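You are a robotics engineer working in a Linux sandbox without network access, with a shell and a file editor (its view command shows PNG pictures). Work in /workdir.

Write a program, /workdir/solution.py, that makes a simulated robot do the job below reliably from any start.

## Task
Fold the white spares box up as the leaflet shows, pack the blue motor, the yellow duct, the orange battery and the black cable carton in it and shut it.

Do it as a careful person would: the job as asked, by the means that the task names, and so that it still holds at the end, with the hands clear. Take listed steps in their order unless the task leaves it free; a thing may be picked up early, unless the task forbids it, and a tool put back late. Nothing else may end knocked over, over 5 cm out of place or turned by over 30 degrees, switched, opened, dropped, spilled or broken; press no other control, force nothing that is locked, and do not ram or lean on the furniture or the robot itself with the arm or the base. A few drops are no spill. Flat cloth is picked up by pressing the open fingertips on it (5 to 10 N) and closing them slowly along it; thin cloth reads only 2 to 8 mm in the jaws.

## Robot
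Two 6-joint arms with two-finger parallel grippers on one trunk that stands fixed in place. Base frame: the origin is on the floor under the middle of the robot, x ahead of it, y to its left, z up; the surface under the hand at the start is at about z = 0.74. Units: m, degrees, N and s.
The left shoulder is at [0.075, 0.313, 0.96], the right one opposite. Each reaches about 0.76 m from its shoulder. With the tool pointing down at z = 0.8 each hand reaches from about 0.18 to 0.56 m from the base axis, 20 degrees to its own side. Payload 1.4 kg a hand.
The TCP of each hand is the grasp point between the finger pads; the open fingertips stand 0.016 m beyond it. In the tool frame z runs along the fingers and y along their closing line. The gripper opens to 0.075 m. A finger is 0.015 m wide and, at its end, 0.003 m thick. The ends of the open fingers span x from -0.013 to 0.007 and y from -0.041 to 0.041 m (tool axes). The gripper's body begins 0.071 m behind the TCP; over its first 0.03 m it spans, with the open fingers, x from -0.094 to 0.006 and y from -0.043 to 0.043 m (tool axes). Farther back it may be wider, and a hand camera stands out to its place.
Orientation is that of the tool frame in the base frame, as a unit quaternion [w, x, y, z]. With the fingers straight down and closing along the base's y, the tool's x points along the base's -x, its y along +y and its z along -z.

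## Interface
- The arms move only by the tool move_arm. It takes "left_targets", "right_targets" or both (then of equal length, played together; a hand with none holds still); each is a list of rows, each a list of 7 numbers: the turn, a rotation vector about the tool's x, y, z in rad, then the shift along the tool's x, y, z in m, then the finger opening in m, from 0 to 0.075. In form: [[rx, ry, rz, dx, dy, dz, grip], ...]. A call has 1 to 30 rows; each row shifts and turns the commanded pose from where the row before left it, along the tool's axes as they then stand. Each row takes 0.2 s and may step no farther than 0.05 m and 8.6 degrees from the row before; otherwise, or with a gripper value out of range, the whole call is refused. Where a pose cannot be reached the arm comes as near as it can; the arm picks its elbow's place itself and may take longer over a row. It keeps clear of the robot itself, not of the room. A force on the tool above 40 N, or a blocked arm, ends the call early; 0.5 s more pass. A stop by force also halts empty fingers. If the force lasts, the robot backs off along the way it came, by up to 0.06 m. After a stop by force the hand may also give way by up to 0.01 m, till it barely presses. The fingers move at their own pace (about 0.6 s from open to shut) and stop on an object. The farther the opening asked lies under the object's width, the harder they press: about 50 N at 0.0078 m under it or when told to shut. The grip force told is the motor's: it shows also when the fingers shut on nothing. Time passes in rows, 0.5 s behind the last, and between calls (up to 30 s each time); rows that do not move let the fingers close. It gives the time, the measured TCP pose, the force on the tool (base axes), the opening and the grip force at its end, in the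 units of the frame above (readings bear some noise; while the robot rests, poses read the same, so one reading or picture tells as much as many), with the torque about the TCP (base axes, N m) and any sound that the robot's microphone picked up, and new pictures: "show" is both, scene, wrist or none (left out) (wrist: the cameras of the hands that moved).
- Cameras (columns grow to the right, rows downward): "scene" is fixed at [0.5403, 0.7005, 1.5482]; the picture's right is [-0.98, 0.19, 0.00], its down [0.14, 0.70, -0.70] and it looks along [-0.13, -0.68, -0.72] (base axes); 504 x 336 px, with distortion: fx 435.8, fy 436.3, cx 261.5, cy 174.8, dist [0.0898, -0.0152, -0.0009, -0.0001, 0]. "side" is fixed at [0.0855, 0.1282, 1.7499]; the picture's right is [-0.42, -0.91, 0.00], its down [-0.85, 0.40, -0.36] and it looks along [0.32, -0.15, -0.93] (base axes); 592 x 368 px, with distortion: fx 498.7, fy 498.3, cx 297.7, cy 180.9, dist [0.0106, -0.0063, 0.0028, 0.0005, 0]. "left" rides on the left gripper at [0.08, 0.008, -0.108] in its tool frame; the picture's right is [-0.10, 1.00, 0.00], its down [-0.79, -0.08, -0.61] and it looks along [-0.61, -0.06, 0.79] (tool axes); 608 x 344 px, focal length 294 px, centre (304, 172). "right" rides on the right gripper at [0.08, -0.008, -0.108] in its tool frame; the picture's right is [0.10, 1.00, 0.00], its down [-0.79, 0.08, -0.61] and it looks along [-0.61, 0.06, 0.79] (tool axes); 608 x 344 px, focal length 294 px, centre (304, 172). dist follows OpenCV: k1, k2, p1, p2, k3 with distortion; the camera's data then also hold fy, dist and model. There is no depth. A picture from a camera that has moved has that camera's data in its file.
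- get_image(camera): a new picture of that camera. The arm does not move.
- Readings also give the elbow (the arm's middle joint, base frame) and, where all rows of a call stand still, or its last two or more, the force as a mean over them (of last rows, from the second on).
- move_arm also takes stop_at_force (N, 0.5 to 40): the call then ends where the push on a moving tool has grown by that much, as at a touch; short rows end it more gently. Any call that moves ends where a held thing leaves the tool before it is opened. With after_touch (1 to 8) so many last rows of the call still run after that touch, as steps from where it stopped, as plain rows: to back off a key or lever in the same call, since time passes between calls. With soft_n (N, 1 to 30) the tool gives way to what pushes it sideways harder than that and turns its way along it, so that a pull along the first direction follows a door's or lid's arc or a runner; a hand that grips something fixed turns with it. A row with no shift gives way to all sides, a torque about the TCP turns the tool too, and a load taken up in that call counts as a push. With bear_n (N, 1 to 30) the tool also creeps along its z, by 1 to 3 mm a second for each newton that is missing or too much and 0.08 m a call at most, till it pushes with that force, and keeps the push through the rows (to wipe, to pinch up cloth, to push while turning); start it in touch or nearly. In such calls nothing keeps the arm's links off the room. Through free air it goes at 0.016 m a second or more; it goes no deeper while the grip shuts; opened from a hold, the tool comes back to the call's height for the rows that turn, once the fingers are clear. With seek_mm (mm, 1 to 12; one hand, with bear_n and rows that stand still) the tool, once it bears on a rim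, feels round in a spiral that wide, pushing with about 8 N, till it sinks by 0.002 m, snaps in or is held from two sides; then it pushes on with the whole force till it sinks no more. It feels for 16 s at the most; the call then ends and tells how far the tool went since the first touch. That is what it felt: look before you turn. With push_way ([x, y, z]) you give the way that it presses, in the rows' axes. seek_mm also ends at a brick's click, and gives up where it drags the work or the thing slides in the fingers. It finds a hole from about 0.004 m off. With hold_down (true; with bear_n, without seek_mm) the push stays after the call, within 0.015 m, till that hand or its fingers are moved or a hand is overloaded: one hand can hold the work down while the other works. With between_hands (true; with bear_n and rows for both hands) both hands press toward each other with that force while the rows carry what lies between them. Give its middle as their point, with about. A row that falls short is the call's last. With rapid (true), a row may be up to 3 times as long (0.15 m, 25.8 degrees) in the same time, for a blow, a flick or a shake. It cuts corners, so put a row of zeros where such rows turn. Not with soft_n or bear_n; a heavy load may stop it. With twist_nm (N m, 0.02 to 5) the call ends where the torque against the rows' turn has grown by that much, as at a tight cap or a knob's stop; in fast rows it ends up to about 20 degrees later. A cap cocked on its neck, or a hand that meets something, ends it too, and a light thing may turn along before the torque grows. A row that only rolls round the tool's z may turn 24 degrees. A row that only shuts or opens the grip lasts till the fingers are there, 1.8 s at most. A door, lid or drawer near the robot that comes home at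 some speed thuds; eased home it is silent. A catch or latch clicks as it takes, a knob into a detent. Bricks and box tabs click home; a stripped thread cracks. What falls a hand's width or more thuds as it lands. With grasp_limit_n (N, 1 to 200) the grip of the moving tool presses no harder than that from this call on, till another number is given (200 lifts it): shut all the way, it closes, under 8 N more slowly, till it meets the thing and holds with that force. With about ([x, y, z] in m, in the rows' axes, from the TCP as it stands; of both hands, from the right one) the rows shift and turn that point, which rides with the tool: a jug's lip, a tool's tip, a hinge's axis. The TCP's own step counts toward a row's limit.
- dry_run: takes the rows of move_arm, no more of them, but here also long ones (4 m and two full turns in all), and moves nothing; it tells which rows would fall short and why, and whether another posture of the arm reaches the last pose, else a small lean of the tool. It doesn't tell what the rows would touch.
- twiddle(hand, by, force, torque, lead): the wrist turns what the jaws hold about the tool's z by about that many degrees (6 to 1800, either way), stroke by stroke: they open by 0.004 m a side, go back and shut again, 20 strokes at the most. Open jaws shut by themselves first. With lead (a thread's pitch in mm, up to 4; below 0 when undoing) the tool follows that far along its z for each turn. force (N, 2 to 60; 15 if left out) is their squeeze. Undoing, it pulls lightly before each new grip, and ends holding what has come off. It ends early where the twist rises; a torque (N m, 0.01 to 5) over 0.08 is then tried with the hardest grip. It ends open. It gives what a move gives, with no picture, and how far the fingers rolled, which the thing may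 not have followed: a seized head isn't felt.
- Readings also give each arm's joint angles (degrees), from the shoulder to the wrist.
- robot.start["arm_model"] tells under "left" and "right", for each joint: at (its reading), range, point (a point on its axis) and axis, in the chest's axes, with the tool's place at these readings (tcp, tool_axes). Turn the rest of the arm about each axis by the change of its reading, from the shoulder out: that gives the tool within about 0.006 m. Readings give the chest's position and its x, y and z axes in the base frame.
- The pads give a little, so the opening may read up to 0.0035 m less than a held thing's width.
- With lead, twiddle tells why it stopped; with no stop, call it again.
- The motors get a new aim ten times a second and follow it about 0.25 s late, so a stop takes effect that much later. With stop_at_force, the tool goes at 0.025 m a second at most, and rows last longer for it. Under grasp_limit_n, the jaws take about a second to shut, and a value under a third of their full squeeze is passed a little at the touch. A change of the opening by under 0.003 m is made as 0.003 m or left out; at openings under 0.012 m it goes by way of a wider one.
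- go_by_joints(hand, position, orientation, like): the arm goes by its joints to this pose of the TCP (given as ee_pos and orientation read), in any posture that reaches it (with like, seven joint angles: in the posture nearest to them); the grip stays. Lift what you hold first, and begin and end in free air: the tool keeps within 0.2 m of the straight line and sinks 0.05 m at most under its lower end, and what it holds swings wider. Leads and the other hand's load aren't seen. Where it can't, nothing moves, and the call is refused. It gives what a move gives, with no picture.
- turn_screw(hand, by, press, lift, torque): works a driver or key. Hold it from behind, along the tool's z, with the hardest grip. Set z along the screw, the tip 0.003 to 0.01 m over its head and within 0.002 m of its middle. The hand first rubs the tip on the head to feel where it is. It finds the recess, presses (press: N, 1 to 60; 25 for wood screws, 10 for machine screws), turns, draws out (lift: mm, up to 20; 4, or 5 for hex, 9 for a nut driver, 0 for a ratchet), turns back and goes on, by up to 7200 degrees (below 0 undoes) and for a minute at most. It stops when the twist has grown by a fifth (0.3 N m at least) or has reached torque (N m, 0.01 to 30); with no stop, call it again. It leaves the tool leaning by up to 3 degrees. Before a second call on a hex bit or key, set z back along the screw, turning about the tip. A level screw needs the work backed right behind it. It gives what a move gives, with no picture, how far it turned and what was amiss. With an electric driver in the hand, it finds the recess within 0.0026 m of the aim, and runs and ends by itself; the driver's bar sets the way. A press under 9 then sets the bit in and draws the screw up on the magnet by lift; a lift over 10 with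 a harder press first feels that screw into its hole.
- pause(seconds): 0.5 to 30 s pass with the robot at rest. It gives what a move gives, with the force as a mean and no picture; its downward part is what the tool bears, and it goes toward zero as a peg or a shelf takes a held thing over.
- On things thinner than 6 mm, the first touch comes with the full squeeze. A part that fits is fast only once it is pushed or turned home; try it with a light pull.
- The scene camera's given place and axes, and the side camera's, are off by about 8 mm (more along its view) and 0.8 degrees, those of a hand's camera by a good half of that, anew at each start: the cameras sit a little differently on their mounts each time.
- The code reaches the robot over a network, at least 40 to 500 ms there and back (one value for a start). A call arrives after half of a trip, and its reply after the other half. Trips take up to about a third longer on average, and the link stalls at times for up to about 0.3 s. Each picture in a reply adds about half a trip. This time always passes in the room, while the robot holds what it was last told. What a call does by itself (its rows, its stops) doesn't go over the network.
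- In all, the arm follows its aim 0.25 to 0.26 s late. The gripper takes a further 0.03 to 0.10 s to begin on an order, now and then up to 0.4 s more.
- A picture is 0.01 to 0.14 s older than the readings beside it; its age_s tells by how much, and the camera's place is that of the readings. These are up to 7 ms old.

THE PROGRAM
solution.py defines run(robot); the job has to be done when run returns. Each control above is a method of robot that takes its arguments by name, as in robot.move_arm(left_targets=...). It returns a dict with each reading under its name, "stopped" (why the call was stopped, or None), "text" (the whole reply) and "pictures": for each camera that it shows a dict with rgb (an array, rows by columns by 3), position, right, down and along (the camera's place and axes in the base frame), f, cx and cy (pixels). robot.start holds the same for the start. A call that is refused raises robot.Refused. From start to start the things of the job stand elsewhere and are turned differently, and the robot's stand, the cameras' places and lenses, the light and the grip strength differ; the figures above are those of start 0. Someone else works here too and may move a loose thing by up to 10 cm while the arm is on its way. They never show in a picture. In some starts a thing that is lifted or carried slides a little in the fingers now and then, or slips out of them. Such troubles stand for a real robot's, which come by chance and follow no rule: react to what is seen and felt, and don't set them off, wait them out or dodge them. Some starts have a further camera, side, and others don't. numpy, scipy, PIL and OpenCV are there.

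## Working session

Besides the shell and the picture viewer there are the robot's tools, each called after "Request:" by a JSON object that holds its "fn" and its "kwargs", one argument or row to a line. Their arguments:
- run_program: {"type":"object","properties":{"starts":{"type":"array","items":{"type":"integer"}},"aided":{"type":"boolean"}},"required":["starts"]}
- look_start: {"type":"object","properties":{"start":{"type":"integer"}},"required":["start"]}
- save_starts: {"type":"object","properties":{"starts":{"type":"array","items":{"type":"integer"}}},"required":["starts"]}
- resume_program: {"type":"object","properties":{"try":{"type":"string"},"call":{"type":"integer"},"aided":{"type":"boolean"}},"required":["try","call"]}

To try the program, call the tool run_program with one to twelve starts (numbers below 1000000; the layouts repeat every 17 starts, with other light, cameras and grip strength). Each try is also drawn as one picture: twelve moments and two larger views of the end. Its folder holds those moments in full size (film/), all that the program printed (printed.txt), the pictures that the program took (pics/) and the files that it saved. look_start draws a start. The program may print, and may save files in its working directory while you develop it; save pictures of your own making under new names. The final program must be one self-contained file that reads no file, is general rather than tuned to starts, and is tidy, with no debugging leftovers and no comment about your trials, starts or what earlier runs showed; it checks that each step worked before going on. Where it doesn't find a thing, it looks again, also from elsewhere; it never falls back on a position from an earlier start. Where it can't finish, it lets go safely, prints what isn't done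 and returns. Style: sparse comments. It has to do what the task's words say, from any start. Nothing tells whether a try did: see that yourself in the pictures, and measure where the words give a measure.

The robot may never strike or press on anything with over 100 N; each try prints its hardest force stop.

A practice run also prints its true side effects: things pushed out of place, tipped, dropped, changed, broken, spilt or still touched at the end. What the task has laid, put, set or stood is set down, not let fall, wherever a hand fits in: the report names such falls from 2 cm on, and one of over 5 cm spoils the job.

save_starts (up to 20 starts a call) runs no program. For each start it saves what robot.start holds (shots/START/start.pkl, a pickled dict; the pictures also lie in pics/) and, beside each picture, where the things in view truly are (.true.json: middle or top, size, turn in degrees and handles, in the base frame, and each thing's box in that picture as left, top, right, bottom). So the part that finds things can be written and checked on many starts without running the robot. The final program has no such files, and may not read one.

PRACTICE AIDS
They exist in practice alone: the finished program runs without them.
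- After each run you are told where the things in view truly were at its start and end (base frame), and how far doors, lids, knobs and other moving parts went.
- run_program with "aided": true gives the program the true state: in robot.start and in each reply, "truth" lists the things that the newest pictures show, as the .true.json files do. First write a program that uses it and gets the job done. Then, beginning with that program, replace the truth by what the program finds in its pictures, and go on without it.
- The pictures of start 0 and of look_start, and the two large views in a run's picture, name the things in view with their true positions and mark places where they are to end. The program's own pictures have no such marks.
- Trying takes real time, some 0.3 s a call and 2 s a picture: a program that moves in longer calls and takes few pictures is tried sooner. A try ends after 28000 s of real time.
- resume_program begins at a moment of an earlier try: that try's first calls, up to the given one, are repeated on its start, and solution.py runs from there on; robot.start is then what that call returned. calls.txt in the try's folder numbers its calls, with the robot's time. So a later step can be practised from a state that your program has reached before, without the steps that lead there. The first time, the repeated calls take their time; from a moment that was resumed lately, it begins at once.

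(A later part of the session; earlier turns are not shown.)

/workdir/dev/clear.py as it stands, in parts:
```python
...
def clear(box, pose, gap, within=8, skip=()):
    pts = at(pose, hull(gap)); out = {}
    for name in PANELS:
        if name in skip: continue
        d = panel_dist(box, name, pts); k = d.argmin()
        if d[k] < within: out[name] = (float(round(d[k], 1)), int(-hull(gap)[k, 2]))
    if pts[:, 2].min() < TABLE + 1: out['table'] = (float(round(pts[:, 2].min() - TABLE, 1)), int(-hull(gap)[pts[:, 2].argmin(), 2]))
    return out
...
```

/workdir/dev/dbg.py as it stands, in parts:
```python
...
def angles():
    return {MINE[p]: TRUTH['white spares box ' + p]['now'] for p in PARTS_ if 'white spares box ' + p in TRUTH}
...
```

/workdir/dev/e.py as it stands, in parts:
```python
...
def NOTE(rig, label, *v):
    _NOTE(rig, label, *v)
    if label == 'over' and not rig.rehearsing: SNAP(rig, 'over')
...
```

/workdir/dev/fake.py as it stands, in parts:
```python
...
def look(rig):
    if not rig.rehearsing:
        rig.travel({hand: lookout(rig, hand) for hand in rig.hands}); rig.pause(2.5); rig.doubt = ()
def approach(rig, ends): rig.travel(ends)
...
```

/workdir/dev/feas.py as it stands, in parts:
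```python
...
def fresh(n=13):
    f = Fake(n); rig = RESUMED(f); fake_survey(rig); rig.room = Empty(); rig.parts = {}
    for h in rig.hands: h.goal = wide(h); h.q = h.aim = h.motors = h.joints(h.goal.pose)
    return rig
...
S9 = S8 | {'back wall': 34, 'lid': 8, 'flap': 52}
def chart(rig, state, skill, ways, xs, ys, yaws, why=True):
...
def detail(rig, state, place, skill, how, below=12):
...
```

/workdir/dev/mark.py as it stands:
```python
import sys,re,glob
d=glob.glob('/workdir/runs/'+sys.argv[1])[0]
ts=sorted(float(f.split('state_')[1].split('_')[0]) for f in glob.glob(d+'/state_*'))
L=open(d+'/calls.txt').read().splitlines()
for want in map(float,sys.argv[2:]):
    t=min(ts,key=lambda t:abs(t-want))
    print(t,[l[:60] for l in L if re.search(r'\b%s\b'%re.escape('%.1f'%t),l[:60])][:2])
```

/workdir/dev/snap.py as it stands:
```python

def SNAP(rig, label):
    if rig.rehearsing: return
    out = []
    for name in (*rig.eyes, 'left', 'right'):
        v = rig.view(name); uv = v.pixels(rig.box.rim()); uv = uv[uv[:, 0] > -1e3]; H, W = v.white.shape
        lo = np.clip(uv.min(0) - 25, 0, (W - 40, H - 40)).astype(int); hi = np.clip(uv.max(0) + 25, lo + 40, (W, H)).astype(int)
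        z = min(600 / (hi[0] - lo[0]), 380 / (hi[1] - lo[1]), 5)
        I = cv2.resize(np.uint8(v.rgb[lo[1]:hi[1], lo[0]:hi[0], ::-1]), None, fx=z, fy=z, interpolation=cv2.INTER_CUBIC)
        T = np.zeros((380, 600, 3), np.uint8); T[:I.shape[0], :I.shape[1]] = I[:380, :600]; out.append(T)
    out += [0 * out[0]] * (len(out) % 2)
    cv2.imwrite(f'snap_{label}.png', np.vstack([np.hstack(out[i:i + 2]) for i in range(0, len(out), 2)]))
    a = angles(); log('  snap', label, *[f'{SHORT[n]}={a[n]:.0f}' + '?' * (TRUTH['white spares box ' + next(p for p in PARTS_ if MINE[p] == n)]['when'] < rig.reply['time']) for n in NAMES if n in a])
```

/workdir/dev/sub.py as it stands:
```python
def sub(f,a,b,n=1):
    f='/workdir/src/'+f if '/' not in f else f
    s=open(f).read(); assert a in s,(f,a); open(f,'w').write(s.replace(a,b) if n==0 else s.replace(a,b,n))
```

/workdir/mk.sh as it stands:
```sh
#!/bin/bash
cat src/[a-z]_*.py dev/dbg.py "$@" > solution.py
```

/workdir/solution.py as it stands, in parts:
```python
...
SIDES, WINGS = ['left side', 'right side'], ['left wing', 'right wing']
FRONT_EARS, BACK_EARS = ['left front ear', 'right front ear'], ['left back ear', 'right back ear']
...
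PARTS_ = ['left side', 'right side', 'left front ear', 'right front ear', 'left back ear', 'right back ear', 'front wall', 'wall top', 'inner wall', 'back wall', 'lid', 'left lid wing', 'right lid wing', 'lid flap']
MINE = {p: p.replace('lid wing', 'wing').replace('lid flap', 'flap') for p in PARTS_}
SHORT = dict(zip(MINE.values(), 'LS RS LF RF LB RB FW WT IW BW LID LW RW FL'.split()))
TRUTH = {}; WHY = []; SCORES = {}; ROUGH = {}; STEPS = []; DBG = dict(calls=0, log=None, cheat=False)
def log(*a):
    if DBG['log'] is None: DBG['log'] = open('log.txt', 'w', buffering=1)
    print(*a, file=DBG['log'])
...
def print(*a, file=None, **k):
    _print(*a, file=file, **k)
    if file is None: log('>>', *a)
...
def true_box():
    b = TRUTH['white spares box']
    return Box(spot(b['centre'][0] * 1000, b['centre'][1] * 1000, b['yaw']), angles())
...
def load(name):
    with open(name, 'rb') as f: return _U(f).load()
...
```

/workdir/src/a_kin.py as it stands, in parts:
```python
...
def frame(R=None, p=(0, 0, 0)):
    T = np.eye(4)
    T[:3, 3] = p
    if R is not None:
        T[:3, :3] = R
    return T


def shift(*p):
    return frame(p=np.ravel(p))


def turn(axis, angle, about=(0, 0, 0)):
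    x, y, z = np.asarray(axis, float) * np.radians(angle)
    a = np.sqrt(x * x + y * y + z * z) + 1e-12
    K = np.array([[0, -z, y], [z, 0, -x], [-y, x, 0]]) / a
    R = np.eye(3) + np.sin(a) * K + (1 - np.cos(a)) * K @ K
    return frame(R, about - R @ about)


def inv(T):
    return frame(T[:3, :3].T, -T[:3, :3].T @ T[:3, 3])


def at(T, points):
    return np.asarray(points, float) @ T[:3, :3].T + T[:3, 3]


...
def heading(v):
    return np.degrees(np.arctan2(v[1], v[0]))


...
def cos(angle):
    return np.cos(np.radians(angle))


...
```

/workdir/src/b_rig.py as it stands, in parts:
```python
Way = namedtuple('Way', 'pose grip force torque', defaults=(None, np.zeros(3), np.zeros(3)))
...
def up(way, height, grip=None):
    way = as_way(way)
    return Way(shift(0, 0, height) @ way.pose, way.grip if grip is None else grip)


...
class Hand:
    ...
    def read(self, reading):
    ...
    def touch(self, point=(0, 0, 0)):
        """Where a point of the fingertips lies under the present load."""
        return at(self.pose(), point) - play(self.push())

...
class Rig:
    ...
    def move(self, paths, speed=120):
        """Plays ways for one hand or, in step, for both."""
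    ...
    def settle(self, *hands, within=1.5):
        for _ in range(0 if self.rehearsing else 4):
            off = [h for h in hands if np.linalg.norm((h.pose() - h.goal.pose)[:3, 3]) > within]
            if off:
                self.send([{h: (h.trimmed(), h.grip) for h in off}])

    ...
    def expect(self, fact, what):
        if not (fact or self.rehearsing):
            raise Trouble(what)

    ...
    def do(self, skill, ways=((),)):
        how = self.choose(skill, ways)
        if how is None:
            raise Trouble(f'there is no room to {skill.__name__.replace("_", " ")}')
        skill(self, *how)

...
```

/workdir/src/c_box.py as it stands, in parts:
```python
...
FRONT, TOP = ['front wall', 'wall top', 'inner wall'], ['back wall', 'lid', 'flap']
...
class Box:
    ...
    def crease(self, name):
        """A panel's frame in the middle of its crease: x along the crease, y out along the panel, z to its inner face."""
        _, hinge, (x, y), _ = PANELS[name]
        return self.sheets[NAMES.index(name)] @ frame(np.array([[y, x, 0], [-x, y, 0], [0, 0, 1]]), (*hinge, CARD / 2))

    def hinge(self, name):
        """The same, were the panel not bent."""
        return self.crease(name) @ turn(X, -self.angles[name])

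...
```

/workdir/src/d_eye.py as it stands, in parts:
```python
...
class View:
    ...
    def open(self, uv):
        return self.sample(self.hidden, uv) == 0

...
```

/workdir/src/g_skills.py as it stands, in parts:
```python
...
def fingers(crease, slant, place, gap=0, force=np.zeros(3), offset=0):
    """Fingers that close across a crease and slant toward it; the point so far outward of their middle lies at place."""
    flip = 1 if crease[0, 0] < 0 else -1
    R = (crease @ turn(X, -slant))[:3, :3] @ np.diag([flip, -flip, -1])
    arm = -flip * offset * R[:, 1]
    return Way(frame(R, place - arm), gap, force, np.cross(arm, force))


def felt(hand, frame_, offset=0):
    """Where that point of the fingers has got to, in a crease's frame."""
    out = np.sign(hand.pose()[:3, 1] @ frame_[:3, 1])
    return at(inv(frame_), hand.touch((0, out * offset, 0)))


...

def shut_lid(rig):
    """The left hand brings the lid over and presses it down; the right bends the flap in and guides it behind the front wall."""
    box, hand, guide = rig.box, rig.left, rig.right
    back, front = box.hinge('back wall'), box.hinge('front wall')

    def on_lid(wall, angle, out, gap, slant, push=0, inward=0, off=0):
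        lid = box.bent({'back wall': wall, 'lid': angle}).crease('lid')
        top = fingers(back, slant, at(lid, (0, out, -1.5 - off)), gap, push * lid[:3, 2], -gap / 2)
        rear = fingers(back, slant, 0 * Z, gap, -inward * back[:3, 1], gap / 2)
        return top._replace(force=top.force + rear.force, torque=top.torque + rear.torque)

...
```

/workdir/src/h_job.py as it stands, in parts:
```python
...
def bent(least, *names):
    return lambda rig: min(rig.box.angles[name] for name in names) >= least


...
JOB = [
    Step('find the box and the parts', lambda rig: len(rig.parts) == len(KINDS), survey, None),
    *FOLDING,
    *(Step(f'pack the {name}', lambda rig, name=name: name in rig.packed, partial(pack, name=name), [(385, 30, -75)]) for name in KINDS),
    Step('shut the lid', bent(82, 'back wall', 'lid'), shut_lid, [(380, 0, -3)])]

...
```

View /workdir/runs/060_start0/snap_over.png

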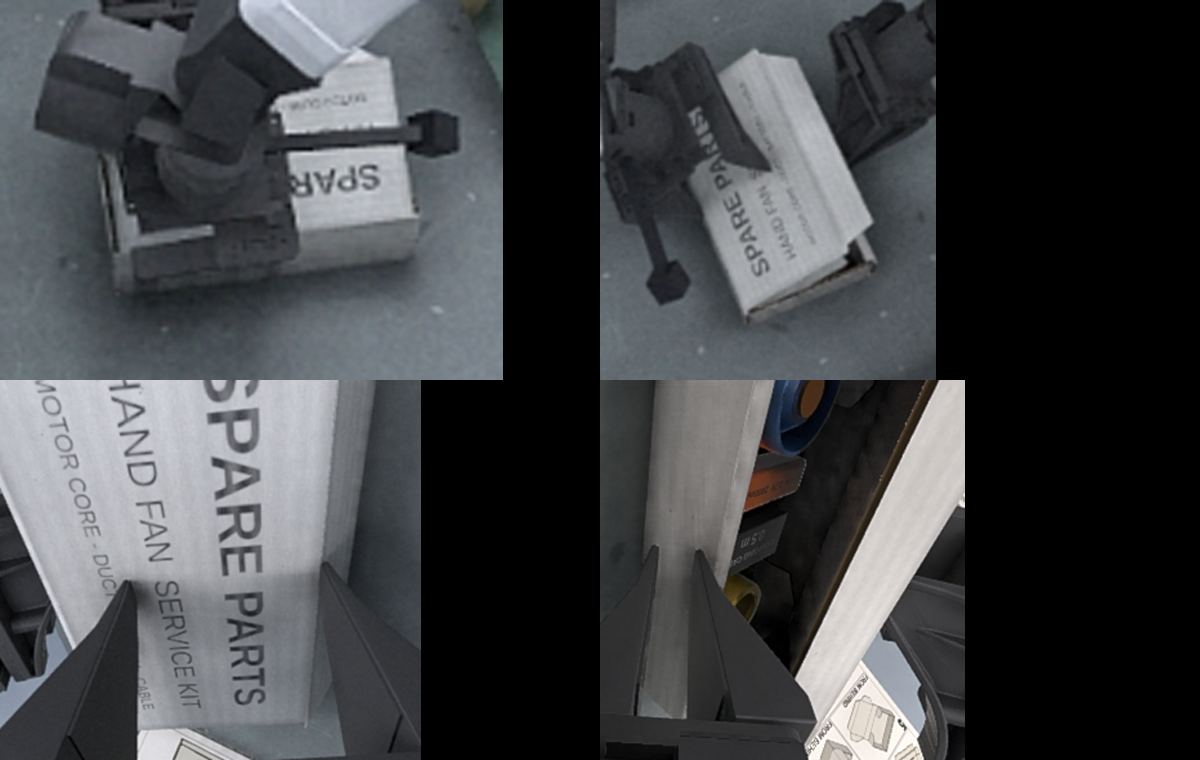

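```bash
cd /workdir && export OMP_NUM_THREADS=1 OPENBLAS_NUM_THREADS=1 && cp -r src bak/src_1715 && python3 - <<'EOF'
s=open('src/g_skills.py').read()
s=s[:s.index('def shut_lid(rig):')]+'''def shut_lid(rig, along):
    """The left hand brings the lid over and presses it down; the flat of the right fingers guides the flap in behind the front wall."""
    box, hand, guide = rig.box, rig.left, rig.right
    back, front = box.hinge('back wall'), box.hinge('front wall')

    def on_lid(wall, angle, out, gap, slant, push=0, inward=0, off=0):
        lid = box.bent({'back wall': wall, 'lid': angle}).crease('lid')
        top = fingers(back, slant, at(lid, (along, out, -1.5 - off)), gap, push * lid[:3, 2], -gap / 2)
        rear = fingers(back, slant, 0 * Z, gap, -inward * back[:3, 1], gap / 2)
        return top._replace(force=top.force + rear.force, torque=top.torque + rear.torque)

    def astride(ajar, push, inward=0, loose=0):
        lid = box.bent({'back wall': 90, 'lid': 90 - ajar}).crease('lid')
        span = (2 + loose, 30.5) - at(inv(back) @ lid, (0, 64, -1.5))[1:]
        return on_lid(90, 90 - ajar, 64, np.linalg.norm(span), -heading(span), push, inward)

    def fence(out, height, slant=10, inward=0, down=0):
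        pose = front @ shift(along, out, height - 1.5) @ turn(X, -slant) @ frame(-np.array([Y, X, Z])) @ shift(-9.5, 0, 0)
        return Way(pose, 20, -inward * front[:3, 1] - down * Z)

    def ajar():
        return np.degrees(np.arcsin(np.clip((felt(hand, back, -hand.gap / 2)[2] - 42.6) / 64, -1, 1)))

    def lower(angle, pushes, inward=0):
        for push in pushes:
            rig.move({hand: [astride(angle, push, inward)]}, 50)
            NOTE(rig, 'lower', push, ajar(), felt(hand, back, hand.gap / 2), at(inv(front), guide.touch((9.5, 0, 0))))
            if ajar() < angle + 3:
                return
        rig.expect(False, 'the lid will not go down')

    wall, angle = box.angles['back wall'], box.angles['lid']
    out, over = np.interp(wall + angle, [60, 85], [92, 40]), max(26, angle + 4)
    entry = on_lid(wall, angle, out + 38, 0, 40, off=25)
    approach(rig, {hand: up(entry, 30), guide: fence(16, 70, 25)})
    rig.doubt = TOP
    rig.move({hand: [entry, on_lid(wall, angle, out, 0, 40, off=15)], guide: [fence(16, 28, 25), fence(3, 28, 25)]}, 120)
    rig.box = box.bent({'back wall': 90, 'lid': 90, 'flap': 90})
    rig.move({hand: [on_lid(wall + (90 - wall) * t, angle + (over - angle) * t, out - 8 * t, 20 * t, 40, 1.5 * t) for t in (0.35, 0.7, 1)]
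                    + [on_lid(90, over + 12, min(out, 70), 50, 42, 2.5), astride(min(42, 72 - over), 3.5, 0, 5), astride(32, 3.5, 0, 3)]}, 90)
    lower(21, (3, 7, 12, 18, 24))
    rig.move({guide: [fence(28, 28, 25), fence(28, 52)], hand: [astride(21, 3), astride(21, 2)]}, 120)
    rig.settle(guide)
    NOTE(rig, 'over', ajar())
    for out, force in ((8, 1), (-4, 5), (-13, 8), (-14, 11), (-15, 15)):
        rig.move({guide: [fence(out, 52, 10, force)], hand: [astride(22, 3, 0.7 * force)]}, 40)
        depth = at(inv(front), guide.touch((9.5, 0, 0)))[1] + felt(hand, back, hand.gap / 2)[1] - 1.5
        NOTE(rig, 'tuck', force, ajar(), depth, felt(hand, back, hand.gap / 2), at(inv(front), guide.touch((9.5, 0, 0))))
        if out < -10 and depth < -11:
            break
    rig.move({guide: [fence(out, 47, 10, force, 1)]}, 40)
    lower(9, (9, 14, 19, 24), 0.7 * force)
    rig.move({guide: [fence(0, 50), fence(25, 56)], hand: [astride(7, 11), astride(5, 11)]}, 60)
    lower(-2, (10, 15))
    rig.move({hand: [astride(-2, 0, 0, 5), up(astride(-2, 0, 0, 8), 70)]}, 80)
    look(rig)
'''
open('src/g_skills.py','w').write(s)
exec(open('/workdir/dev/sub.py').read())
sub('h_job.py',"shut_lid, [(380, 0, -3)])]","lambda rig: rig.do(shut_lid, [(0,), (-25,)]), [(380, 0, 25)])]")
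EOF
sed -n 40,70p dev/feas.py; ./mk.sh; cat > dev/f7.py <<'EOF'
exec(open('/workdir/dev/feas.py').read())
rig=fresh()
chart(rig,S9,shut_lid,[(0,)],range(320,461,20),range(-60,61,20),(10,20,30,40,50))
EOF
time python3 dev/f7.py
```

```text
                for how in ways:
                    rig.box = Box(spot(x, y, a), state); LAST.clear()
                    e = rig.rehearse(skill, *how)[0]
                    if e + 1e-3 * LAST.get('ease', 0) > best: best, bw = e + 1e-3 * LAST.get('ease', 0), LAST.get('what')
                    if e >= 1: break
                cells += ' .' if best < 0.1 else ' #' if best > 0.95 else ' %d' % int(best * 10)
                if best < 0.95: whys[bw] += 1
            row.append(cells)
        _print('%4d' % x, '   '.join(row))
    _print('   ', whys.most_common(5))
CL = ['fingerA']*len(FINGER)+['fingerB']*len(FINGER)+['palm']*len(PALM)+['wrist']*(len(WRIST)+1)+['camera']*len(CAMERA)+['fore']*6
def detail(rig, state, place, skill, how, below=12):
    rig.box = Box(spot(*place), state); out = {}
    def line(): return next(f'{f.function}:{f.lineno}' for f in inspect.stack(0)[2:9] if f.function not in ('move', 'imagine', 'travel', 'close_in', 'lift', 'work', 'press', 'hold_front', 'pinch', 'release', 'haul', 'clearance', 'slack', '<genexpr>', '<lambda>'))
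    def rec(k, v, extra=''):
        if v < below:
            k = (line(), k)
            if v < out.get(k, (99,))[0]: out[k] = (round(v, 1), extra)
    _cl, _sl = Rig.clearance, Hand.slack
    def cl(self, postures, working=False):
        B = {h: np.vstack(h.body(*postures.get(h, ()))[:6]) for h in self.hands}; a, b = B.values()
        D = np.linalg.norm(a[:, None, :3] - b[:, :3], axis=2) - a[:, 3:] - b[:, 3] + 8; i, j = np.unravel_index(D.argmin(), D.shape); rec('hands', D.min(), (CL[i], CL[j]))
        for h in postures:
            P = B[h]; n = 2 * len(FINGER)
            d = np.linalg.norm(np.maximum(PLATE[0, :3] - P[:, :3], P[:, :3] - PLATE[-1, :3]).clip(0), axis=1) - P[:, 3]; rec(h.name + ' plate', d.min(), CL[d.argmin()])
            d = (P[:, 2] - TABLE - P[:, 3])[n:]; rec(h.name + ' table', d.min(), CL[n + d.argmin()])
            d = (self.box.distance(P[:, :3]) - P[:, 3])[n:]; k = d.argmin()
            L = self.box.local(P[n + k, :3]); bs = np.maximum(EXTENT[:, :1] - L[..., :2], L[..., :2] - EXTENT[:, 1:]).clip(0)
            rec(h.name + ' box', d.min(), (CL[n + k], NAMES[((bs ** 2).sum(2) + L[..., 2] ** 2).argmin()]))
        return _cl(self, postures, working)
    def sl(h, way):
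      yaw 10           yaw 20           yaw 30           yaw 40           yaw 50          ys [-60, -40, -20, 0, 20, 40, 60]
 320  3 3 3 3 3 . .    3 3 3 3 3 3 3    . . . . . . .    . . . . . . .    . . . . . . .
 340  3 3 3 3 3 3 .    3 3 3 3 3 3 3    3 3 3 3 3 3 3    . . . . . . .    . . . . . . .
 360  3 3 3 3 3 3 3    3 3 3 3 3 3 3    3 3 3 3 3 3 3    2 2 2 2 2 2 2    . . . . . . .
 380  3 3 3 3 3 3 3    3 3 3 3 3 3 3    3 3 3 3 3 3 3    3 3 3 3 3 3 3    . . . . . . .
 400  3 3 3 3 3 3 3    3 3 3 3 3 3 3    3 3 3 3 3 3 3    3 3 3 3 3 3 3    . . . . . . .
 420  3 3 3 3 3 3 3    3 3 3 3 3 3 3    3 3 3 3 3 3 3    3 3 3 3 3 . .    . . . . . . .
 440  3 3 3 3 3 3 3    3 3 3 3 3 3 3    3 3 3 3 3 3 3    . . . . . . .    . . . . . . .
 460  . 3 3 3 3 3 3    3 3 3 3 3 3 3    3 3 3 3 3 . .    . . . . . . .    . . . . . . .
    [('an arm would come @shut_lid:1697', 145), ('the right hand can@approach:45', 48), ('an arm would come @shut_lid:1679', 40), ('an arm would come @approach:45', 28), ('an arm would come @shut_lid:1681', 7)]
real	0m13.387s
user	0m13.105s
sys	0m0.144s
```

```bash
cd /workdir && export OMP_NUM_THREADS=1 OPENBLAS_NUM_THREADS=1 && sed -n 70,90p dev/feas.py; cat > dev/f7.py <<'EOF'
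exec(open('/workdir/dev/feas.py').read())
rig=fresh()
detail(rig,S9,(390,0,20),shut_lid,(0,),below=20)
chart(rig,S9,shut_lid,[(0,)],range(340,441,50),range(-60,61,30),(-10,-3,5))
EOF
time python3 dev/f7.py
```

```text
    def sl(h, way):
        v = _sl(h, way); q = h.joints(way.pose); qb = q + h.bias(way, q)
        rec(h.name + ' joints', v * 3, (q.round(), (qb - q).round())); return v
    Rig.clearance, Hand.slack, Rig.need = cl, sl, lambda *a: None
    rig.rehearse(skill, *how)
    Rig.clearance, Hand.slack, Rig.need = _cl, _sl, _need
    _print(skill.__name__, place, fmt(how))
    for k, v in out.items(): _print('   ', *k, *v)
shut_lid (390, 0, 20) (0)
    cl:61 hands 5.4 ('fingerB', 'camera')
      yaw -10      yaw -3       yaw 5       ys [-60, -30, 0, 30, 60]
 340  . . . . .    3 . . . .    3 3 3 . .
 390  . . . . .    3 . . . .    3 3 3 3 .
 440  . . . . .    . 3 . . .    3 3 3 3 3
    [('an arm would come @shut_lid:1697', 15), ('the right hand can@approach:45', 14), ('the right hand can@shut_lid:1688', 11), ('the right hand can@shut_lid:1679', 3), ('the left hand cann@approach:45', 1)]
real	0m2.475s
user	0m2.414s
sys	0m0.060s
```

```bash
cd /workdir && export OMP_NUM_THREADS=1 OPENBLAS_NUM_THREADS=1 && python3 - <<'EOF'
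exec(open('/workdir/dev/sub.py').read())
sub('g_skills.py',"[fence(0, 50), fence(25, 56)]","[fence(0, 50), fence(60, 65)]")
sub('h_job.py',"lambda rig: rig.do(shut_lid, [(0,), (-25,)]), [(380, 0, 25)])]","shut_lid, [(390, -10, 20)])]")
sub('g_skills.py',"def shut_lid(rig, along):","def shut_lid(rig):")
sub('g_skills.py',"at(lid, (along, out, -1.5 - off))","at(lid, (0, out, -1.5 - off))")
sub('g_skills.py',"front @ shift(along, out, height - 1.5)","front @ shift(0, out, height - 1.5)")
EOF
./mk.sh; cat > dev/f7.py <<'EOF'
exec(open('/workdir/dev/feas.py').read())
rig=fresh()
detail(rig,S9,(390,-10,20),shut_lid,(),below=40)
chart(rig,S9,shut_lid,[()],range(320,461,35),range(-90,61,30),(0,10,20,30,40))
EOF
python3 dev/f7.py
cat > dev/e.py <<'EOF'
DBG.update(most=2)
_NOTE = NOTE
def NOTE(rig, label, *v):
    _NOTE(rig, label, *v)
    if label == 'tuck' and v[0] == 8 and not rig.rehearsing: SNAP(rig, 'tuck')
_rf = shut_lid
def shut_lid(rig, *a):
    if not rig.rehearsing: DBG.update(trace='LS RS BW LID LW RW FL left right', split=3)
    try: _rf(rig, *a)
    finally: DBG.update(trace='', split=0)
JOB[-1] = JOB[-1]._replace(skill=shut_lid)
EOF
./mk.sh dev/snap.py dev/e.py
```

```text
shut_lid (390, -10, 20) ()
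    cl:68 left box 31.3 ('palm', 'flap')
    cl:61 hands 26.6 ('palm', 'camera')
      yaw 0          yaw 10         yaw 20         yaw 30         yaw 40        ys [-90, -60, -30, 0, 30, 60]
 320  # 8 . . . .    # # # # 3 .    3 3 3 3 3 3    . . . . . .    . . . . . .
 355  # # 3 . . .    # # # # # 2    # # # # # #    3 3 3 3 3 3    . . . . . .
 390  # # 8 . . .    # # # # # 7    # # # # # #    # # # # # #    3 3 3 3 3 3
 425  . # # 4 . .    # # # # # #    # # # # # #    # # # # # #    # # 8 2 . .
 460  . . # 8 . .    . . # # # #    . # # # # #    # # # # 3 .    . . . . . .
    [('an arm would come @shut_lid:1679', 24), ('the right hand can@approach:45', 16), ('the right hand can@shut_lid:1693', 8), ('the right hand can@shut_lid:1688', 8), ('an arm would come @shut_lid:1681', 6)]
```

Request:
{"fn": "resume_program", "kwargs": {
  "try": "059_start0",
  "call": 792,
  "aided": true
}}

```text
start 0: the program ran to its end; ended at 1092 s after 70 calls; force stops 0; side effects: none; picture: runs/061_start0/film.png
truly, at the start (base frame, m): white spares box middle [0.442, 0.069, 0.741], turned 101.0 degrees; blue motor middle [0.34, 0.307, 0.754], turned -18.0 degrees; white spares box inside top [0.44, 0.069, 0.743], turned 101.0 degrees; yellow duct middle [0.546, 0.265, 0.753], turned 122.0 degrees; orange battery middle [0.26, -0.199, 0.75], turned -120.0 degrees; black cable carton middle [0.348, -0.211, 0.749], turned -78.0 degrees; white spares box left lid wing middle [0.309, -0.071, 0.741], turned to 0.0 degrees (shut 90.0, open 0.0); white spares box left back ear middle [0.387, -0.066, 0.741], turned to 0.0 degrees (shut 90.0, open 0.0); spinner nut middle [0.315, 0.505, 0.749], turned -90.0 degrees; white spares box left side middle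 [0.465, -0.051, 0.741], turned to 0.0 degrees (shut 90.0, open 0.0); white spares box lid middle [0.29, 0.04, 0.741], turned to -0.0 degrees (shut 90.0, open 0.0); white spares box lid flap middle [0.221, 0.026, 0.741], turned to 0.0 degrees (shut 90.0, open 0.0); guard ring nut middle [0.31, 0.585, 0.746], turned -90.0 degrees; white spares box back wall middle [0.363, 0.054, 0.741], turned to -0.0 degrees (shut 90.0, open 0.0); desk fan motor middle [0.31, 0.67, 0.778], turned -90.0 degrees; white spares box left front ear middle [0.545, -0.035, 0.741], turned to -0.0 degrees (shut 90.0, open 0.0)
truly, at the end (base frame, m): white spares box inside top [0.399, -0.024, 0.743], turned 19.0 degrees; white spares box wall top middle [0.417, -0.078, 0.783], turned to 83.3 degrees (shut 90.0, open 0.0); white spares box front wall middle [0.418, -0.081, 0.762], turned to 89.3 degrees (shut 90.0, open 0.0); white spares box left side middle [0.304, -0.058, 0.762], turned to 91.3 degrees (shut 90.0, open 0.0); white spares box inner wall middle [0.416, -0.075, 0.763], turned to 95.6 degrees (shut 90.0, open 0.0); white spares box left lid wing middle [0.306, -0.052, 0.766], turned to 89.7 degrees (shut 90.0, open 0.0); white spares box lid flap middle [0.415, -0.07, 0.764], turned to 85.2 degrees (shut 90.0, open 0.0); white spares box back wall middle [0.38, 0.032, 0.762], turned to 87.0 degrees (shut 90.0, open 0.0); white spares box lid middle [0.397, -0.019, 0.781], turned to 94.3 degrees (shut 90.0, open 0.0); white spares box right side middle [0.495, 0.007, 0.762], turned to 91.5 degrees (shut 90.0, open 0.0); spinner nut middle [0.315, 0.505, 0.749], turned -90.0 degrees; front guard middle [0.465, 0.545, 0.767], turned -90.0 degrees; guard ring nut middle [0.31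, 0.585, 0.746], turned -90.0 degrees; spares box leaflet middle [0.725, 0.081, 0.873], turned -87.0 degrees
truly, parts that move: white spares box left lid wing turns from 90 (shut) to 0 (open) degrees: 0 at the start, 0 to 90.4 on the way, 89.7 at the end; white spares box left back ear turns from 90 (shut) to 0 (open) degrees: 0 at the start, 0 to 90.4 on the way, 90.4 at the end; white spares box left side turns from 90 (shut) to 0 (open) degrees: 0 at the start, 0 to 91.3 on the way, 91.3 at the end; white spares box lid turns from 90 (shut) to 0 (open) degrees: -0 at the start, -0 to 95.4 on the way, 94.3 at the end; white spares box lid flap turns from 90 (shut) to 0 (open) degrees: 0 at the start, 0 to 124.2 on the way, 85.2 at the end; white spares box back wall turns from 90 (shut) to 0 (open) degrees: -0 at the start, -0 to 90.6 on the way, 87 at the end; white spares box left front ear turns from 90 (shut) to 0 (open) degrees: -0 at the start, -0 to 89.5 on the way, 89.5 at the end; white spares box right lid wing turns from 90 (shut) to 0 (open) degrees: 90.9 at the start, 90.3 to 90.9 on the way, 90.3 at the end
Trying to shut the lid: the lid will not go down.
debug stop
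```

```bash
cd /workdir; cut -c1-150 runs/061*/log.txt | head -90
```

```text
== 1021.7 stage 14 shut the lid | cpu 1
  1021.7 move to [390. -10.  20.] swing (left front wall 1 15)
  1041.5 look [390.7 -10.4  19.9] share 0.69 off [ 1.7 -0.5 -0.4] 
  1041.5 shut the lid 1
      1044.7 [396, -6, 741] 21.0 0 LS=91 BW=33 LID=8 LW=90 RW=91 FL=55 [ 0.6 -1.5 -3. ] [0.1 0.5 0. ]
      1046.0 [396, -6, 741] 21.0 0 LS=91 BW=33 LID=8 LW=90 RW=91 FL=55 [ 0.3 -1.  -0.6] [0.1 0.4 0.4]
      1047.3 [396, -6, 741] 21.0 0 LS=91 BW=33 LID=8 LW=90 RW=91 FL=55 [ 0.6 -1.5 -1.3] [ 0.   1.  -0.9]
      1048.7 [396, -6, 741] 21.0 0 LS=91 BW=33 LID=8 LW=90 RW=91 FL=55 [-0.  -0.3  0.6] [-0.   0.9 -0.4]
      1050.0 [396, -6, 741] 21.0 0 LS=91 RS=92 LID=8 LW=90 RW=91 FL=55 [0.1 0.1 1.5] [-0.1  1.4 -0.8]
      1051.1 [396, -6, 741] 21.0 0 LS=91 RS=92 LID=8 LW=90 RW=91 FL=55 [0.1 0.1 0.9] [-0.1  1.1 -0.5]
      1053.5 [396, -6, 741] 21.0 0 LS=91 RS=92 BW=33 LID=8 LW=90 RW=91 FL=55 [ 0.4 -2.9 -3.4] [ 0.   1.  -0.6]
      1054.4 [395, -5, 741] 21.0 0 LS=91 RS=92 BW=34 LID=8 LW=90 RW=91 FL=55 [ 0.6 -1.8 -1.8] [ 0.1  1.1 -0.5]
      1055.6 [395, -5, 741] 21.0 0 LS=91 RS=92 BW=50 LID=10 LW=90 RW=91 FL=55 [ 0.6 -1.3 -1. ] [ 0.1  1.2 -0.6]
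      1056.9 [396, -5, 741] 20.0 0 LS=91 RS=92 BW=72 LID=14 LW=90 RW=91 FL=55 [ 0.8 -3.1 -2.7] [ 0.1  1.1 -0.5]
      1058.2 [396, -5, 742] 20.0 0 LS=91 RS=92 BW=91 LID=19 LW=90 RW=91 FL=55 [ 1.3 -3.8 -2.7] [ 0.1  1.1 -0.5]
      1059.5 [396, -6, 741] 20.0 0 BW=91 LID=40 LW=90 RW=91 FL=55 [ 0.5 -0.7 -1.5] [ 0.1  1.4 -0.5]
      1060.8 [396, -6, 741] 21.0 0 BW=91 LID=53 LW=90 RW=91 FL=55 [ 1.  -3.8 -6.4] [ 0.   1.4 -0.2]
      1061.7 [396, -6, 741] 21.0 0 BW=91 LID=60 LW=90 RW=91 FL=55 [ 0.6 -2.7 -5.6] [ 0.   1.4 -0.2]
      1062.8 [396, -6, 741] 21.0 0 BW=91 LID=72 LW=90 RW=91 FL=55 [ 0.1 -1.5 -5.2] [-0.1  1.3 -0.2]
  1062.8 lower 3 18.1 [ 0.3  4.5 27. ] [ 1.3  4.8 25.4]
      1064.2 [396, -6, 741] 21.0 0 BW=91 LID=72 LW=90 RW=91 FL=55 [ 0.4 -2.  -4.8] [ 0.1 -1.2  1.5]
      1065.0 [396, -6, 741] 21.0 0 BW=91 LID=72 LW=90 RW=91 FL=55 [ 0.4 -1.9 -4.3] [-0.1 -1.6  2.5]
      1065.9 [396, -6, 741] 21.0 0 BW=91 LID=72 LW=90 RW=91 FL=55 [ 0.4 -1.9 -4.3] [-0.1 -2.4  4.4]
  1065.9 over 18.3
      1067.2 [396, -6, 741] 21.0 0 BW=90 LID=73 LW=90 RW=91 FL=60 [ 0.6 -1.5 -2.4] [ 0.1  1.7 -0.1]
  1067.2 tuck 1 18.5 15.0 [ 1.   4.8 26.6] [-0.3 11.7 50.5]
      1068.4 [398, -9, 741] 20.0 0 BW=91 LID=67 LW=90 RW=91 FL=99 [ 2.1 -5.  -4.8] [-1.6  4.8  0.9]
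  1068.4 tuck 5 24.5 -3.7 [ 0.2  2.1 31.5] [-1.2 -4.3 50.1]
      1069.7 [399, -11, 741] 21.0 0 BW=90 LID=66 LW=90 RW=91 FL=124 [ 2.4 -6.5 -4.4] [-2.5  7.  -0.4]
  1069.7 tuck 8 26.4 -18.7 [ 1.1 -0.1 32.8] [ -2.  -17.   51.8]
  snap tuck LS=91 RS=92 LF=90? RF=90? LB=90 RB=90 FW=89 WT=83 IW=96 BW=90 LID=66 LW=90 RW=91 FL=124
      1071.7 [399, -11, 741] 21.0 0 LS=91 RS=92 BW=87 LID=70 LW=90 RW=91 FL=123 [ 2.5 -6.7 -4.5] [-2.5  8.4 -4.9]
      1073.0 [399, -11, 741] 21.0 0 LS=91 RS=92 BW=85 LID=76 LW=90 RW=91 FL=119 [  3.5  -9.8 -18.3] [-3.1  7.7 -2.6]
  1073.0 lower 9 20.0 [ 0.   4.4 41.8] [ -1.4 -16.5  42.3]
      1074.2 [399, -11, 741] 21.0 0 LS=91 RS=92 BW=85 LID=76 LW=90 RW=91 FL=119 [  3.7 -10.2 -23.6] [-3.1  7.7 -2.6]
  1074.2 lower 14 19.3 [-0.5  5.3 41.6] [ -1.4 -16.5  42.3]
      1075.3 [399, -11, 741] 21.0 0 LS=91 RS=92 BW=84 LID=77 LW=90 RW=91 FL=119 [  3.8 -10.6 -29.3] [-3.1  7.7 -2.6]
  1075.3 lower 19 18.8 [-0.8  5.8 41.4] [ -1.5 -16.5  42.3]
      1076.3 [399, -11, 741] 21.0 0 LS=91 RS=92 BW=84 LID=77 LW=90 RW=91 FL=119 [  3.5 -10.  -33.5] [-3.1  7.7 -2.6]
  1076.3 lower 24 15.2 [-2.1  6.7 37.9] [ -1.4 -16.4  42.2]
>> Trying to shut the lid: the lid will not go down.
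  1090.9 look [394.5 -30.2  17.9] share 0.74 off [ -2.6 -14.6  -2.4] BW 86/87 LID 95/94 FL 90/85
>> debug stop
```

```bash
cd /workdir && export OMP_NUM_THREADS=1 OPENBLAS_NUM_THREADS=1 && python3 - <<'EOF'
exec(open('/workdir/dev/sub.py').read())
sub('g_skills.py','''    def astride(ajar, push, inward=0, loose=0):
        lid = box.bent({'back wall': 90, 'lid': 90 - ajar}).crease('lid')
        span = (2 + loose, 30.5) - at(inv(back) @ lid, (0, 64, -1.5))[1:]
        return on_lid(90, 90 - ajar, 64, np.linalg.norm(span), -heading(span), push, inward)
''','''    def astride(ajar, push, inward=0, loose=0):
        slant = np.interp(ajar, [0, 10], [22, 34])
        return on_lid(90, 90 - ajar, 58, (58 * cos(ajar) + 1.5 + loose) / cos(slant), slant, push, inward)
''')
sub('g_skills.py',"- 42.6) / 64, -1, 1)","- 42.6) / 58, -1, 1)")
sub('g_skills.py','''    def lower(angle, pushes, inward=0):
        for push in pushes:
            rig.move({hand: [astride(angle, push, inward)]}, 50)''','''    def lower(angle, pushes, inward=0, loose=0):
        for push in pushes:
            rig.move({hand: [astride(angle, push, inward, loose)]}, 50)''')
s=open('src/g_skills.py').read()
s=s[:s.index("                    + [on_lid(90, over + 12")]+'''                    + [on_lid(90, over + 12, min(out, 66), 50, 42, 2.5), astride(min(42, 72 - over), 3.5, 0, 9), astride(32, 3.5, 0, 7)]}, 90)
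    lower(22, (3, 7, 12, 18, 24), 0, 5)
    rig.move({guide: [fence(28, 28, 25), fence(28, 51)], hand: [astride(22, 3, 0, 3), astride(22, 3)]}, 120)
    rig.settle(guide)
    NOTE(rig, 'over', ajar())
    for out, force in ((4, 2), (-10, 5), (-12, 7), (-13, 10), (-14, 13)):
        rig.move({guide: [fence(out, 51, 10, force)], hand: [astride(23, 3, 0.5 * force)]}, 40)
        depth = at(inv(front), guide.touch((9.5, 0, 0)))[1] + felt(hand, back, hand.gap / 2)[1] - 1.5
        NOTE(rig, 'tuck', force, ajar(), depth, felt(hand, back, hand.gap / 2), at(inv(front), guide.touch((9.5, 0, 0))))
        if out < 0 and depth < -11:
            break
    lower(10, (8, 12, 17, 22), 0.5 * force)
    rig.move({guide: [fence(0, 51), fence(60, 65)], hand: [astride(8, 11), astride(6, 11, 0, 3)]}, 60)
    lower(-2, (10, 15, 21), 0, 4)
    rig.move({hand: [astride(-2, 0, 0, 6), up(astride(-2, 0, 0, 8), 70)]}, 80)
    look(rig)
'''
open('src/g_skills.py','w').write(s)
sub('/workdir/dev/e.py',"    if label == 'tuck' and v[0] == 8 and not rig.rehearsing: SNAP(rig, 'tuck')\n","")
EOF
./mk.sh dev/snap.py dev/e.py; python3 dev/mark.py 061_start0 1041.5
```

```text
1041.5 ['810 1041.5 s pause']
```

Request:
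{"fn": "resume_program", "kwargs": {
  "try": "059_start0",
  "call": 792,
  "aided": true
}}

```text
start 0: the program ran to its end; ended at 1084 s after 60 calls; force stops 0; side effects: none; picture: runs/062_start0/film.png
truly, at the start (base frame, m): white spares box middle [0.442, 0.069, 0.741], turned 101.0 degrees; blue motor middle [0.34, 0.307, 0.754], turned -18.0 degrees; white spares box inside top [0.44, 0.069, 0.743], turned 101.0 degrees; yellow duct middle [0.546, 0.265, 0.753], turned 122.0 degrees; orange battery middle [0.26, -0.199, 0.75], turned -120.0 degrees; black cable carton middle [0.348, -0.211, 0.749], turned -78.0 degrees; white spares box left lid wing middle [0.309, -0.071, 0.741], turned to 0.0 degrees (shut 90.0, open 0.0); white spares box left back ear middle [0.387, -0.066, 0.741], turned to 0.0 degrees (shut 90.0, open 0.0); spinner nut middle [0.315, 0.505, 0.749], turned -90.0 degrees; white spares box left side middle [0.465, -0.051, 0.741], turned to 0.0 degrees (shut 90.0, open 0.0); white spares box lid middle [0.29, 0.04, 0.741], turned to -0.0 degrees (shut 90.0, open 0.0); white spares box lid flap middle [0.221, 0.026, 0.741], turned to 0.0 degrees (shut 90.0, open 0.0); guard ring nut middle [0.31, 0.585, 0.746], turned -90.0 degrees; white spares box back wall middle [0.363, 0.054, 0.741], turned to -0.0 degrees (shut 90.0, open 0.0); desk fan motor middle [0.31, 0.67, 0.778], turned -90.0 degrees; white spares box left front ear middle [0.545, -0.035, 0.741], turned to -0.0 degrees (shut 90.0, open 0.0)
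truly, at the end (base frame, m): white spares box middle [0.402, -0.023, 0.741], turned 21.0 degrees; blue motor middle [0.344, -0.042, 0.757], turned 1.0 degrees; white spares box inside top [0.401, -0.021, 0.743], turned 21.0 degrees; yellow duct middle [0.461, 0.001, 0.756], turned 149.0 degrees; orange battery middle [0.384, -0.024, 0.753], turned -70.0 degrees; black cable carton middle [0.419, -0.011, 0.752], turned -70.0 degrees; white spares box lid flap middle [0.37, 0.062, 0.891], turned to 55.1 degrees (shut 90.0, open 0.0); white spares box lid middle [0.369, 0.065, 0.827], turned to 29.9 degrees (shut 90.0, open 0.0); white spares box right lid wing middle [0.465, 0.086, 0.832], turned to 90.9 degrees (shut 90.0, open 0.0); white spares box left lid wing middle [0.283, 0.017, 0.832], turned to 90.4 degrees (shut 90.0, open 0.0); white spares box wall top middle [0.422, -0.075, 0.783], turned to 82.7 degrees (shut 90.0, open 0.0); white spares box left side middle [0.308, -0.058, 0.762], turned to 91.3 degrees (shut 90.0, open 0.0); white spares box front wall middle [0.423, -0.078, 0.762], turned to 89.3 degrees (shut 90.0, open 0.0); white spares box back wall middle [0.377, 0.045, 0.758], turned to 51.0 degrees (shut 90.0, open 0.0); white spares box inner wall middle [0.42, -0.071, 0.763], turned to 96.2 degrees (shut 90.0, open 0.0); white spares box right back ear middle [0.455, 0.057, 0.761], turned to 90.8 degrees (shut 90.0, open 0.0)
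truly, parts that move: white spares box left lid wing turns from 90 (shut) to 0 (open) degrees: 0 at the start, 0 to 90.4 on the way, 90.4 at the end; white spares box left back ear turns from 90 (shut) to 0 (open) degrees: 0 at the start, 0 to 110.8 on the way, 90.9 at the end; white spares box left side turns from 90 (shut) to 0 (open) degrees: 0 at the start, 0 to 91.3 on the way, 91.3 at the end; white spares box lid turns from 90 (shut) to 0 (open) degrees: -0 at the start, -0 to 55 on the way, 29.9 at the end; white spares box lid flap turns from 90 (shut) to 0 (open) degrees: 0 at the start, 0 to 55.3 on the way, 55.1 at the end; white spares box back wall turns from 90 (shut) to 0 (open) degrees: -0 at the start, -0 to 91.5 on the way, 51 at the end; white spares box left front ear turns from 90 (shut) to 0 (open) degrees: -0 at the start, -0 to 89.5 on the way, 89.5 at the end; white spares box right lid wing turns from 90 (shut) to 0 (open) degrees: 90.9 at the start, 90.9 to 90.9 on the way, 90.9 at the end
Trying to shut the lid: the lid will not go down.
debug stop
```

```bash
cd /workdir; cut -c1-150 runs/062*/log.txt | tail -n +15 | head -90
```

```text
      1059.6 [396, -6, 742] 21.0 0 LS=91 BW=91 LID=19 LW=90 RW=91 FL=55 [ 1.3 -3.8 -2.9] [0.2 0.5 0.2]
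      1060.9 [396, -7, 741] 20.0 0 BW=91 LID=36 LW=90 RW=91 FL=55 [ 0.6 -0.8 -1.1] [0.1 0.8 0.1]
      1062.2 [397, -8, 741] 20.0 0 BW=91 LID=51 LW=90 RW=91 FL=55 [ 0.4 -1.2 -4.9] [-0.   0.9  0.1]
      1063.5 [397, -8, 741] 20.0 0 BW=91 LID=55 LW=90 RW=91 FL=55 [ 2.  -5.3 -8.6] [-0.1  0.9  0.2]
      1065.1 [398, -8, 741] 20.0 0 BW=91 LID=54 LW=90 RW=91 FL=55 [  3.6  -9.1 -12.6] [-0.1  1.   0.1]
  1065.1 lower 3 43.8 [ 1.6  6.7 40.9] [ 1.7  4.  26. ]
      1066.0 [398, -8, 741] 20.0 0 BW=91 LID=54 LW=90 RW=91 FL=55 [  3.9 -10.1 -16.7] [-0.2  1.   0.1]
  1066.0 lower 7 43.3 [ 1.3  6.9 40.7] [ 1.6  4.4 26. ]
      1067.1 [398, -8, 741] 20.0 0 BW=91 LID=55 LW=90 RW=91 FL=55 [  4.5 -11.3 -21.6] [-0.2  1.1 -0.1]
  1067.1 lower 12 41.6 [ 0.5  6.8 40. ] [ 1.4  4.7 26.1]
      1068.2 [398, -9, 741] 20.0 0 BW=91 LID=55 LW=90 RW=91 FL=55 [  5.3 -13.3 -27.9] [-0.2  1.2 -0.2]
  1068.2 lower 18 38.8 [ 0.1  7.9 38.5] [ 1.4  5.  26. ]
      1069.3 [398, -9, 741] 20.0 0 BW=91 LID=55 LW=90 RW=91 FL=55 [  5.4 -13.4 -32.5] [-0.2  1.3 -0.1]
  1069.3 lower 24 32.7 [-2.3  9.4 34.5] [ 1.5  5.4 25.8]
>> Trying to shut the lid: the lid will not go down.
  1083.2 look [396.6 -27.   20. ] share 0.65 off [ 2.  -0.1 -0.3] BW 52/51 LID 29/30 FL 53/55
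>> debug stop
```

```bash
cd /workdir && export OMP_NUM_THREADS=1 OPENBLAS_NUM_THREADS=1 && ./mk.sh && cat > dev/t1.py <<'EOF'
import sys,glob
exec(open('/workdir/solution.py').read())
for s in sys.argv[2:]:
    d=f'/workdir/runs/{sys.argv[1]}_start{s}'
    t14=[float(l.split()[1]) for l in open(d+'/log.txt') if 'stage 14' in l]
    print('start',s,t14)
    fs=sorted(glob.glob(d+'/look_*.pkl'),key=lambda f:f[-11:])
    for f in [f for f in fs if float(f[-11:-4])>t14[0]][:2]:
        t=float(f[-11:-4])
        rig,views,guess,box,truth=load(f); TRUTH.clear(); TRUTH.update(truth); a=angles()
        w=lambda n:TRUTH['white spares box ' + next(p for p in PARTS_ if MINE[p] == n)]['when']
        tb=true_box()
        print('  ',f[-16:-4],' '.join(f'{SHORT[n]} {a.get(n,np.nan):.1f}'+'?'*(w(n)<t-1) for n in SIDES+BACK_EARS+TOP+WINGS), [at(inv(tb.pose),1000*np.array(TRUTH[k]['centre'])) for k in ('blue motor','yellow duct')])
for k,v in TRUTH.items():
    if any(w in k for w in ('wing','side','back ear','motor','duct','lid')): print(v)
EOF
python3 dev/t1.py 059 0 3 1 4 6 15 | cut -c1-330
```

```text
start 0 [1000.2]
   look_01021.7 LS 91.3 RS 91.5? LB 90.3 RB 90.1? BW 33.0 LID 7.8 FL 55.3 LW 90.4 RW 90.9 [array([-61.2,   4.9,  17. ]), array([63. ,  1.2, 16. ])]
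   look_01069.1 LS 91.3? RS 91.5? LB 89.4 RB 89.4 BW 51.4 LID 45.3 FL 44.2 LW 89.0 RW 89.3 [array([-60.3,   3.9,  17. ]), array([64.1,  0.4, 16. ])]
start 3 [947.8]
   look_00972.1 LS 89.9 RS 91.6? LB 94.8 RB 95.0? BW 36.0 LID 7.6 FL 54.3 LW 90.4 RW 90.2 [array([-60.1,   0.9,  17. ]), array([65. ,  1.4, 16. ])]
   look_01019.8 LS 89.9 RS 91.6? LB 89.3 RB 89.4? BW 51.0 LID 37.6 FL 49.1 LW 89.2 RW 89.4 [array([-59.1,   0.9,  17. ]), array([68. ,  1.6, 16. ])]
start 1 [1008.9]
   look_01030.6 LS 89.4 RS 89.4? LB 90.1 RB 90.8? BW 26.6 LID 5.3 FL 54.5 LW 91.4 RW 90.4 [array([-64.1,   0.6,  17. ]), array([67.6,  9.6, 16. ])]
   look_01076.4 LS 89.4 RS 89.4? LB 89.2 RB 89.2? BW 51.4 LID 37.9 FL 56.3 LW 90.1 RW 90.0 [array([-64.1,   2.8,  17. ]), array([68.7,  9.4, 16. ])]
start 4 [1265.7]
   look_01296.2 LS 91.7 RS 91.7? LB 95.6 RB 95.2? BW 34.2 LID 6.4 FL 56.4 LW 90.4 RW 91.6 [array([-63.2,   1.7,  17. ]), array([64.1, -0.6, 16. ])]
   look_01341.2 LS 91.7 RS 91.7? LB 89.3 RB 89.3? BW 51.8 LID 52.5 FL 63.4 LW 89.5 RW 90.5? [array([-63.9,  -4.2,  17. ]), array([65.3, -7.7, 16. ])]
start 6 [907.8]
   look_00928.8 LS 90.6? RS 90.7? LB 95.2 RB 91.7? BW 36.4 LID 8.0 FL 54.4 LW 89.3 RW 90.8 [array([-61.3,   4.8,  17. ]), array([64.9,  4.4, 16. ])]
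   look_00962.3 LS 90.6 RS 90.6 LB 89.4 RB 89.3? BW 87.2 LID 96.2 FL 83.2 LW 88.3 RW 89.6 [array([-60.5,   7.8,  17. ]), array([66.9,  4.5, 16. ])]
start 15 [1124.2]
   look_01150.6 LS 91.4 RS 91.4? LB 95.9 RB 91.8? BW 33.8 LID 6.6 FL 53.5 LW 90.4 RW 90.4 [array([-62.1,  -0.2,  17. ]), array([66.1,  0.5, 16. ])]
   look_01188.0 LS 91.3 RS 91.4? LB 89.2 RB 89.2? BW 51.5 LID 51.5 FL 60.3 LW 89.2 RW 89.1 [array([-60.9,  -5.1,  17. ]), array([67.2, -5.7, 16. ])]
{'name': 'blue motor', 'centre': [0.319, -0.025, 0.757], 'size': [0.05, 0.05, 0.028], 'yaw': -8.0, 'tilt': 0, 'foot_top_z': [0.743, 0.771], 'when': 1188.0}
{'name': 'white spares box inside', 'top': [0.38, -0.021, 0.743], 'size': [0.176, 0.081], 'yaw': -2.0, 'when': 1188.0}
{'name': 'yellow duct', 'centre': [0.447, -0.03, 0.756], 'size': [0.052, 0.052, 0.026], 'yaw': -31.0, 'tilt': 0, 'foot_top_z': [0.743, 0.769], 'when': 1188.0}
{'name': 'white spares box left back ear', 'centre': [0.304, 0.036, 0.761], 'handles': [[0.321, 0.036, 0.753]], 'moves': 'turns', 'axis': [-0.02, 0.0, -1.0], 'pivot': [0.28, 0.036, 0.763], 'now': 89.2, 'shut_open': [90.0, 0.0], 'when': 1188.0}
{'name': 'white spares box left lid wing', 'centre': [0.284, 0.038, 0.825], 'handles': [[0.284, 0.026, 0.832]], 'moves': 'turns', 'axis': [-0.01, -0.23, 0.97], 'pivot': [0.285, 0.053, 0.826], 'now': 89.2, 'shut_open': [90.0, 0.0], 'when': 1188.0}
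{'name': 'white spares box left side', 'centre': [0.279, -0.02, 0.762], 'moves': 'turns', 'axis': [0.03, 1.0, 0.0], 'pivot': [0.278, -0.02, 0.741], 'now': 91.3, 'shut_open': [90.0, 0.0], 'when': 1188.0}
{'name': 'white spares box lid', 'centre': [0.382, 0.05, 0.826], 'moves': 'turns', 'axis': [1.0, -0.03, 0.0], 'pivot': [0.382, 0.062, 0.774], 'now': 51.5, 'shut_open': [90.0, 0.0], 'when': 1188.0}
{'name': 'white spares box lid flap', 'centre': [0.381, 0.022, 0.883], 'handles': [[0.381, 0.014, 0.886]], 'moves': 'turns', 'axis': [1.0, -0.03, 0.0], 'pivot': [0.382, 0.038, 0.879], 'now': 60.3, 'shut_open': [90.0, 0.0], 'when': 1188.0}
{'name': 'white spares box right lid wing', 'centre': [0.479, 0.033, 0.825], 'handles': [[0.478, 0.021, 0.832]], 'moves': 'turns', 'axis': [0.01, 0.23, -0.97], 'pivot': [0.479, 0.048, 0.826], 'now': 89.1, 'shut_open': [90.0, 0.0], 'when': 1188.0}
{'name': 'white spares box right back ear', 'centre': [0.459, 0.032, 0.761], 'handles': [[0.442, 0.032, 0.757]], 'moves': 'turns', 'axis': [-0.02, 0.0, 1.0], 'pivot': [0.482, 0.031, 0.763], 'now': 89.2, 'shut_open': [90.0, 0.0], 'when': 1184.6}
{'name': 'white spares box right side', 'centre': [0.49, -0.006, 0.762], 'moves': 'turns', 'axis': [-0.05, -1.0, 0.0], 'pivot': [0.49, -0.006, 0.741], 'now': 91.4, 'shut_open': [90.0, 0.0], 'when': 1158.5}
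{'name': 'desk fan motor', 'centre': [0.36, 0.62, 0.778], 'size': [0.028, 0.028, 0.076], 'yaw': -90.0, 'tilt': 0, 'foot_top_z': [0.74, 0.816], 'when': 1006.6}
```

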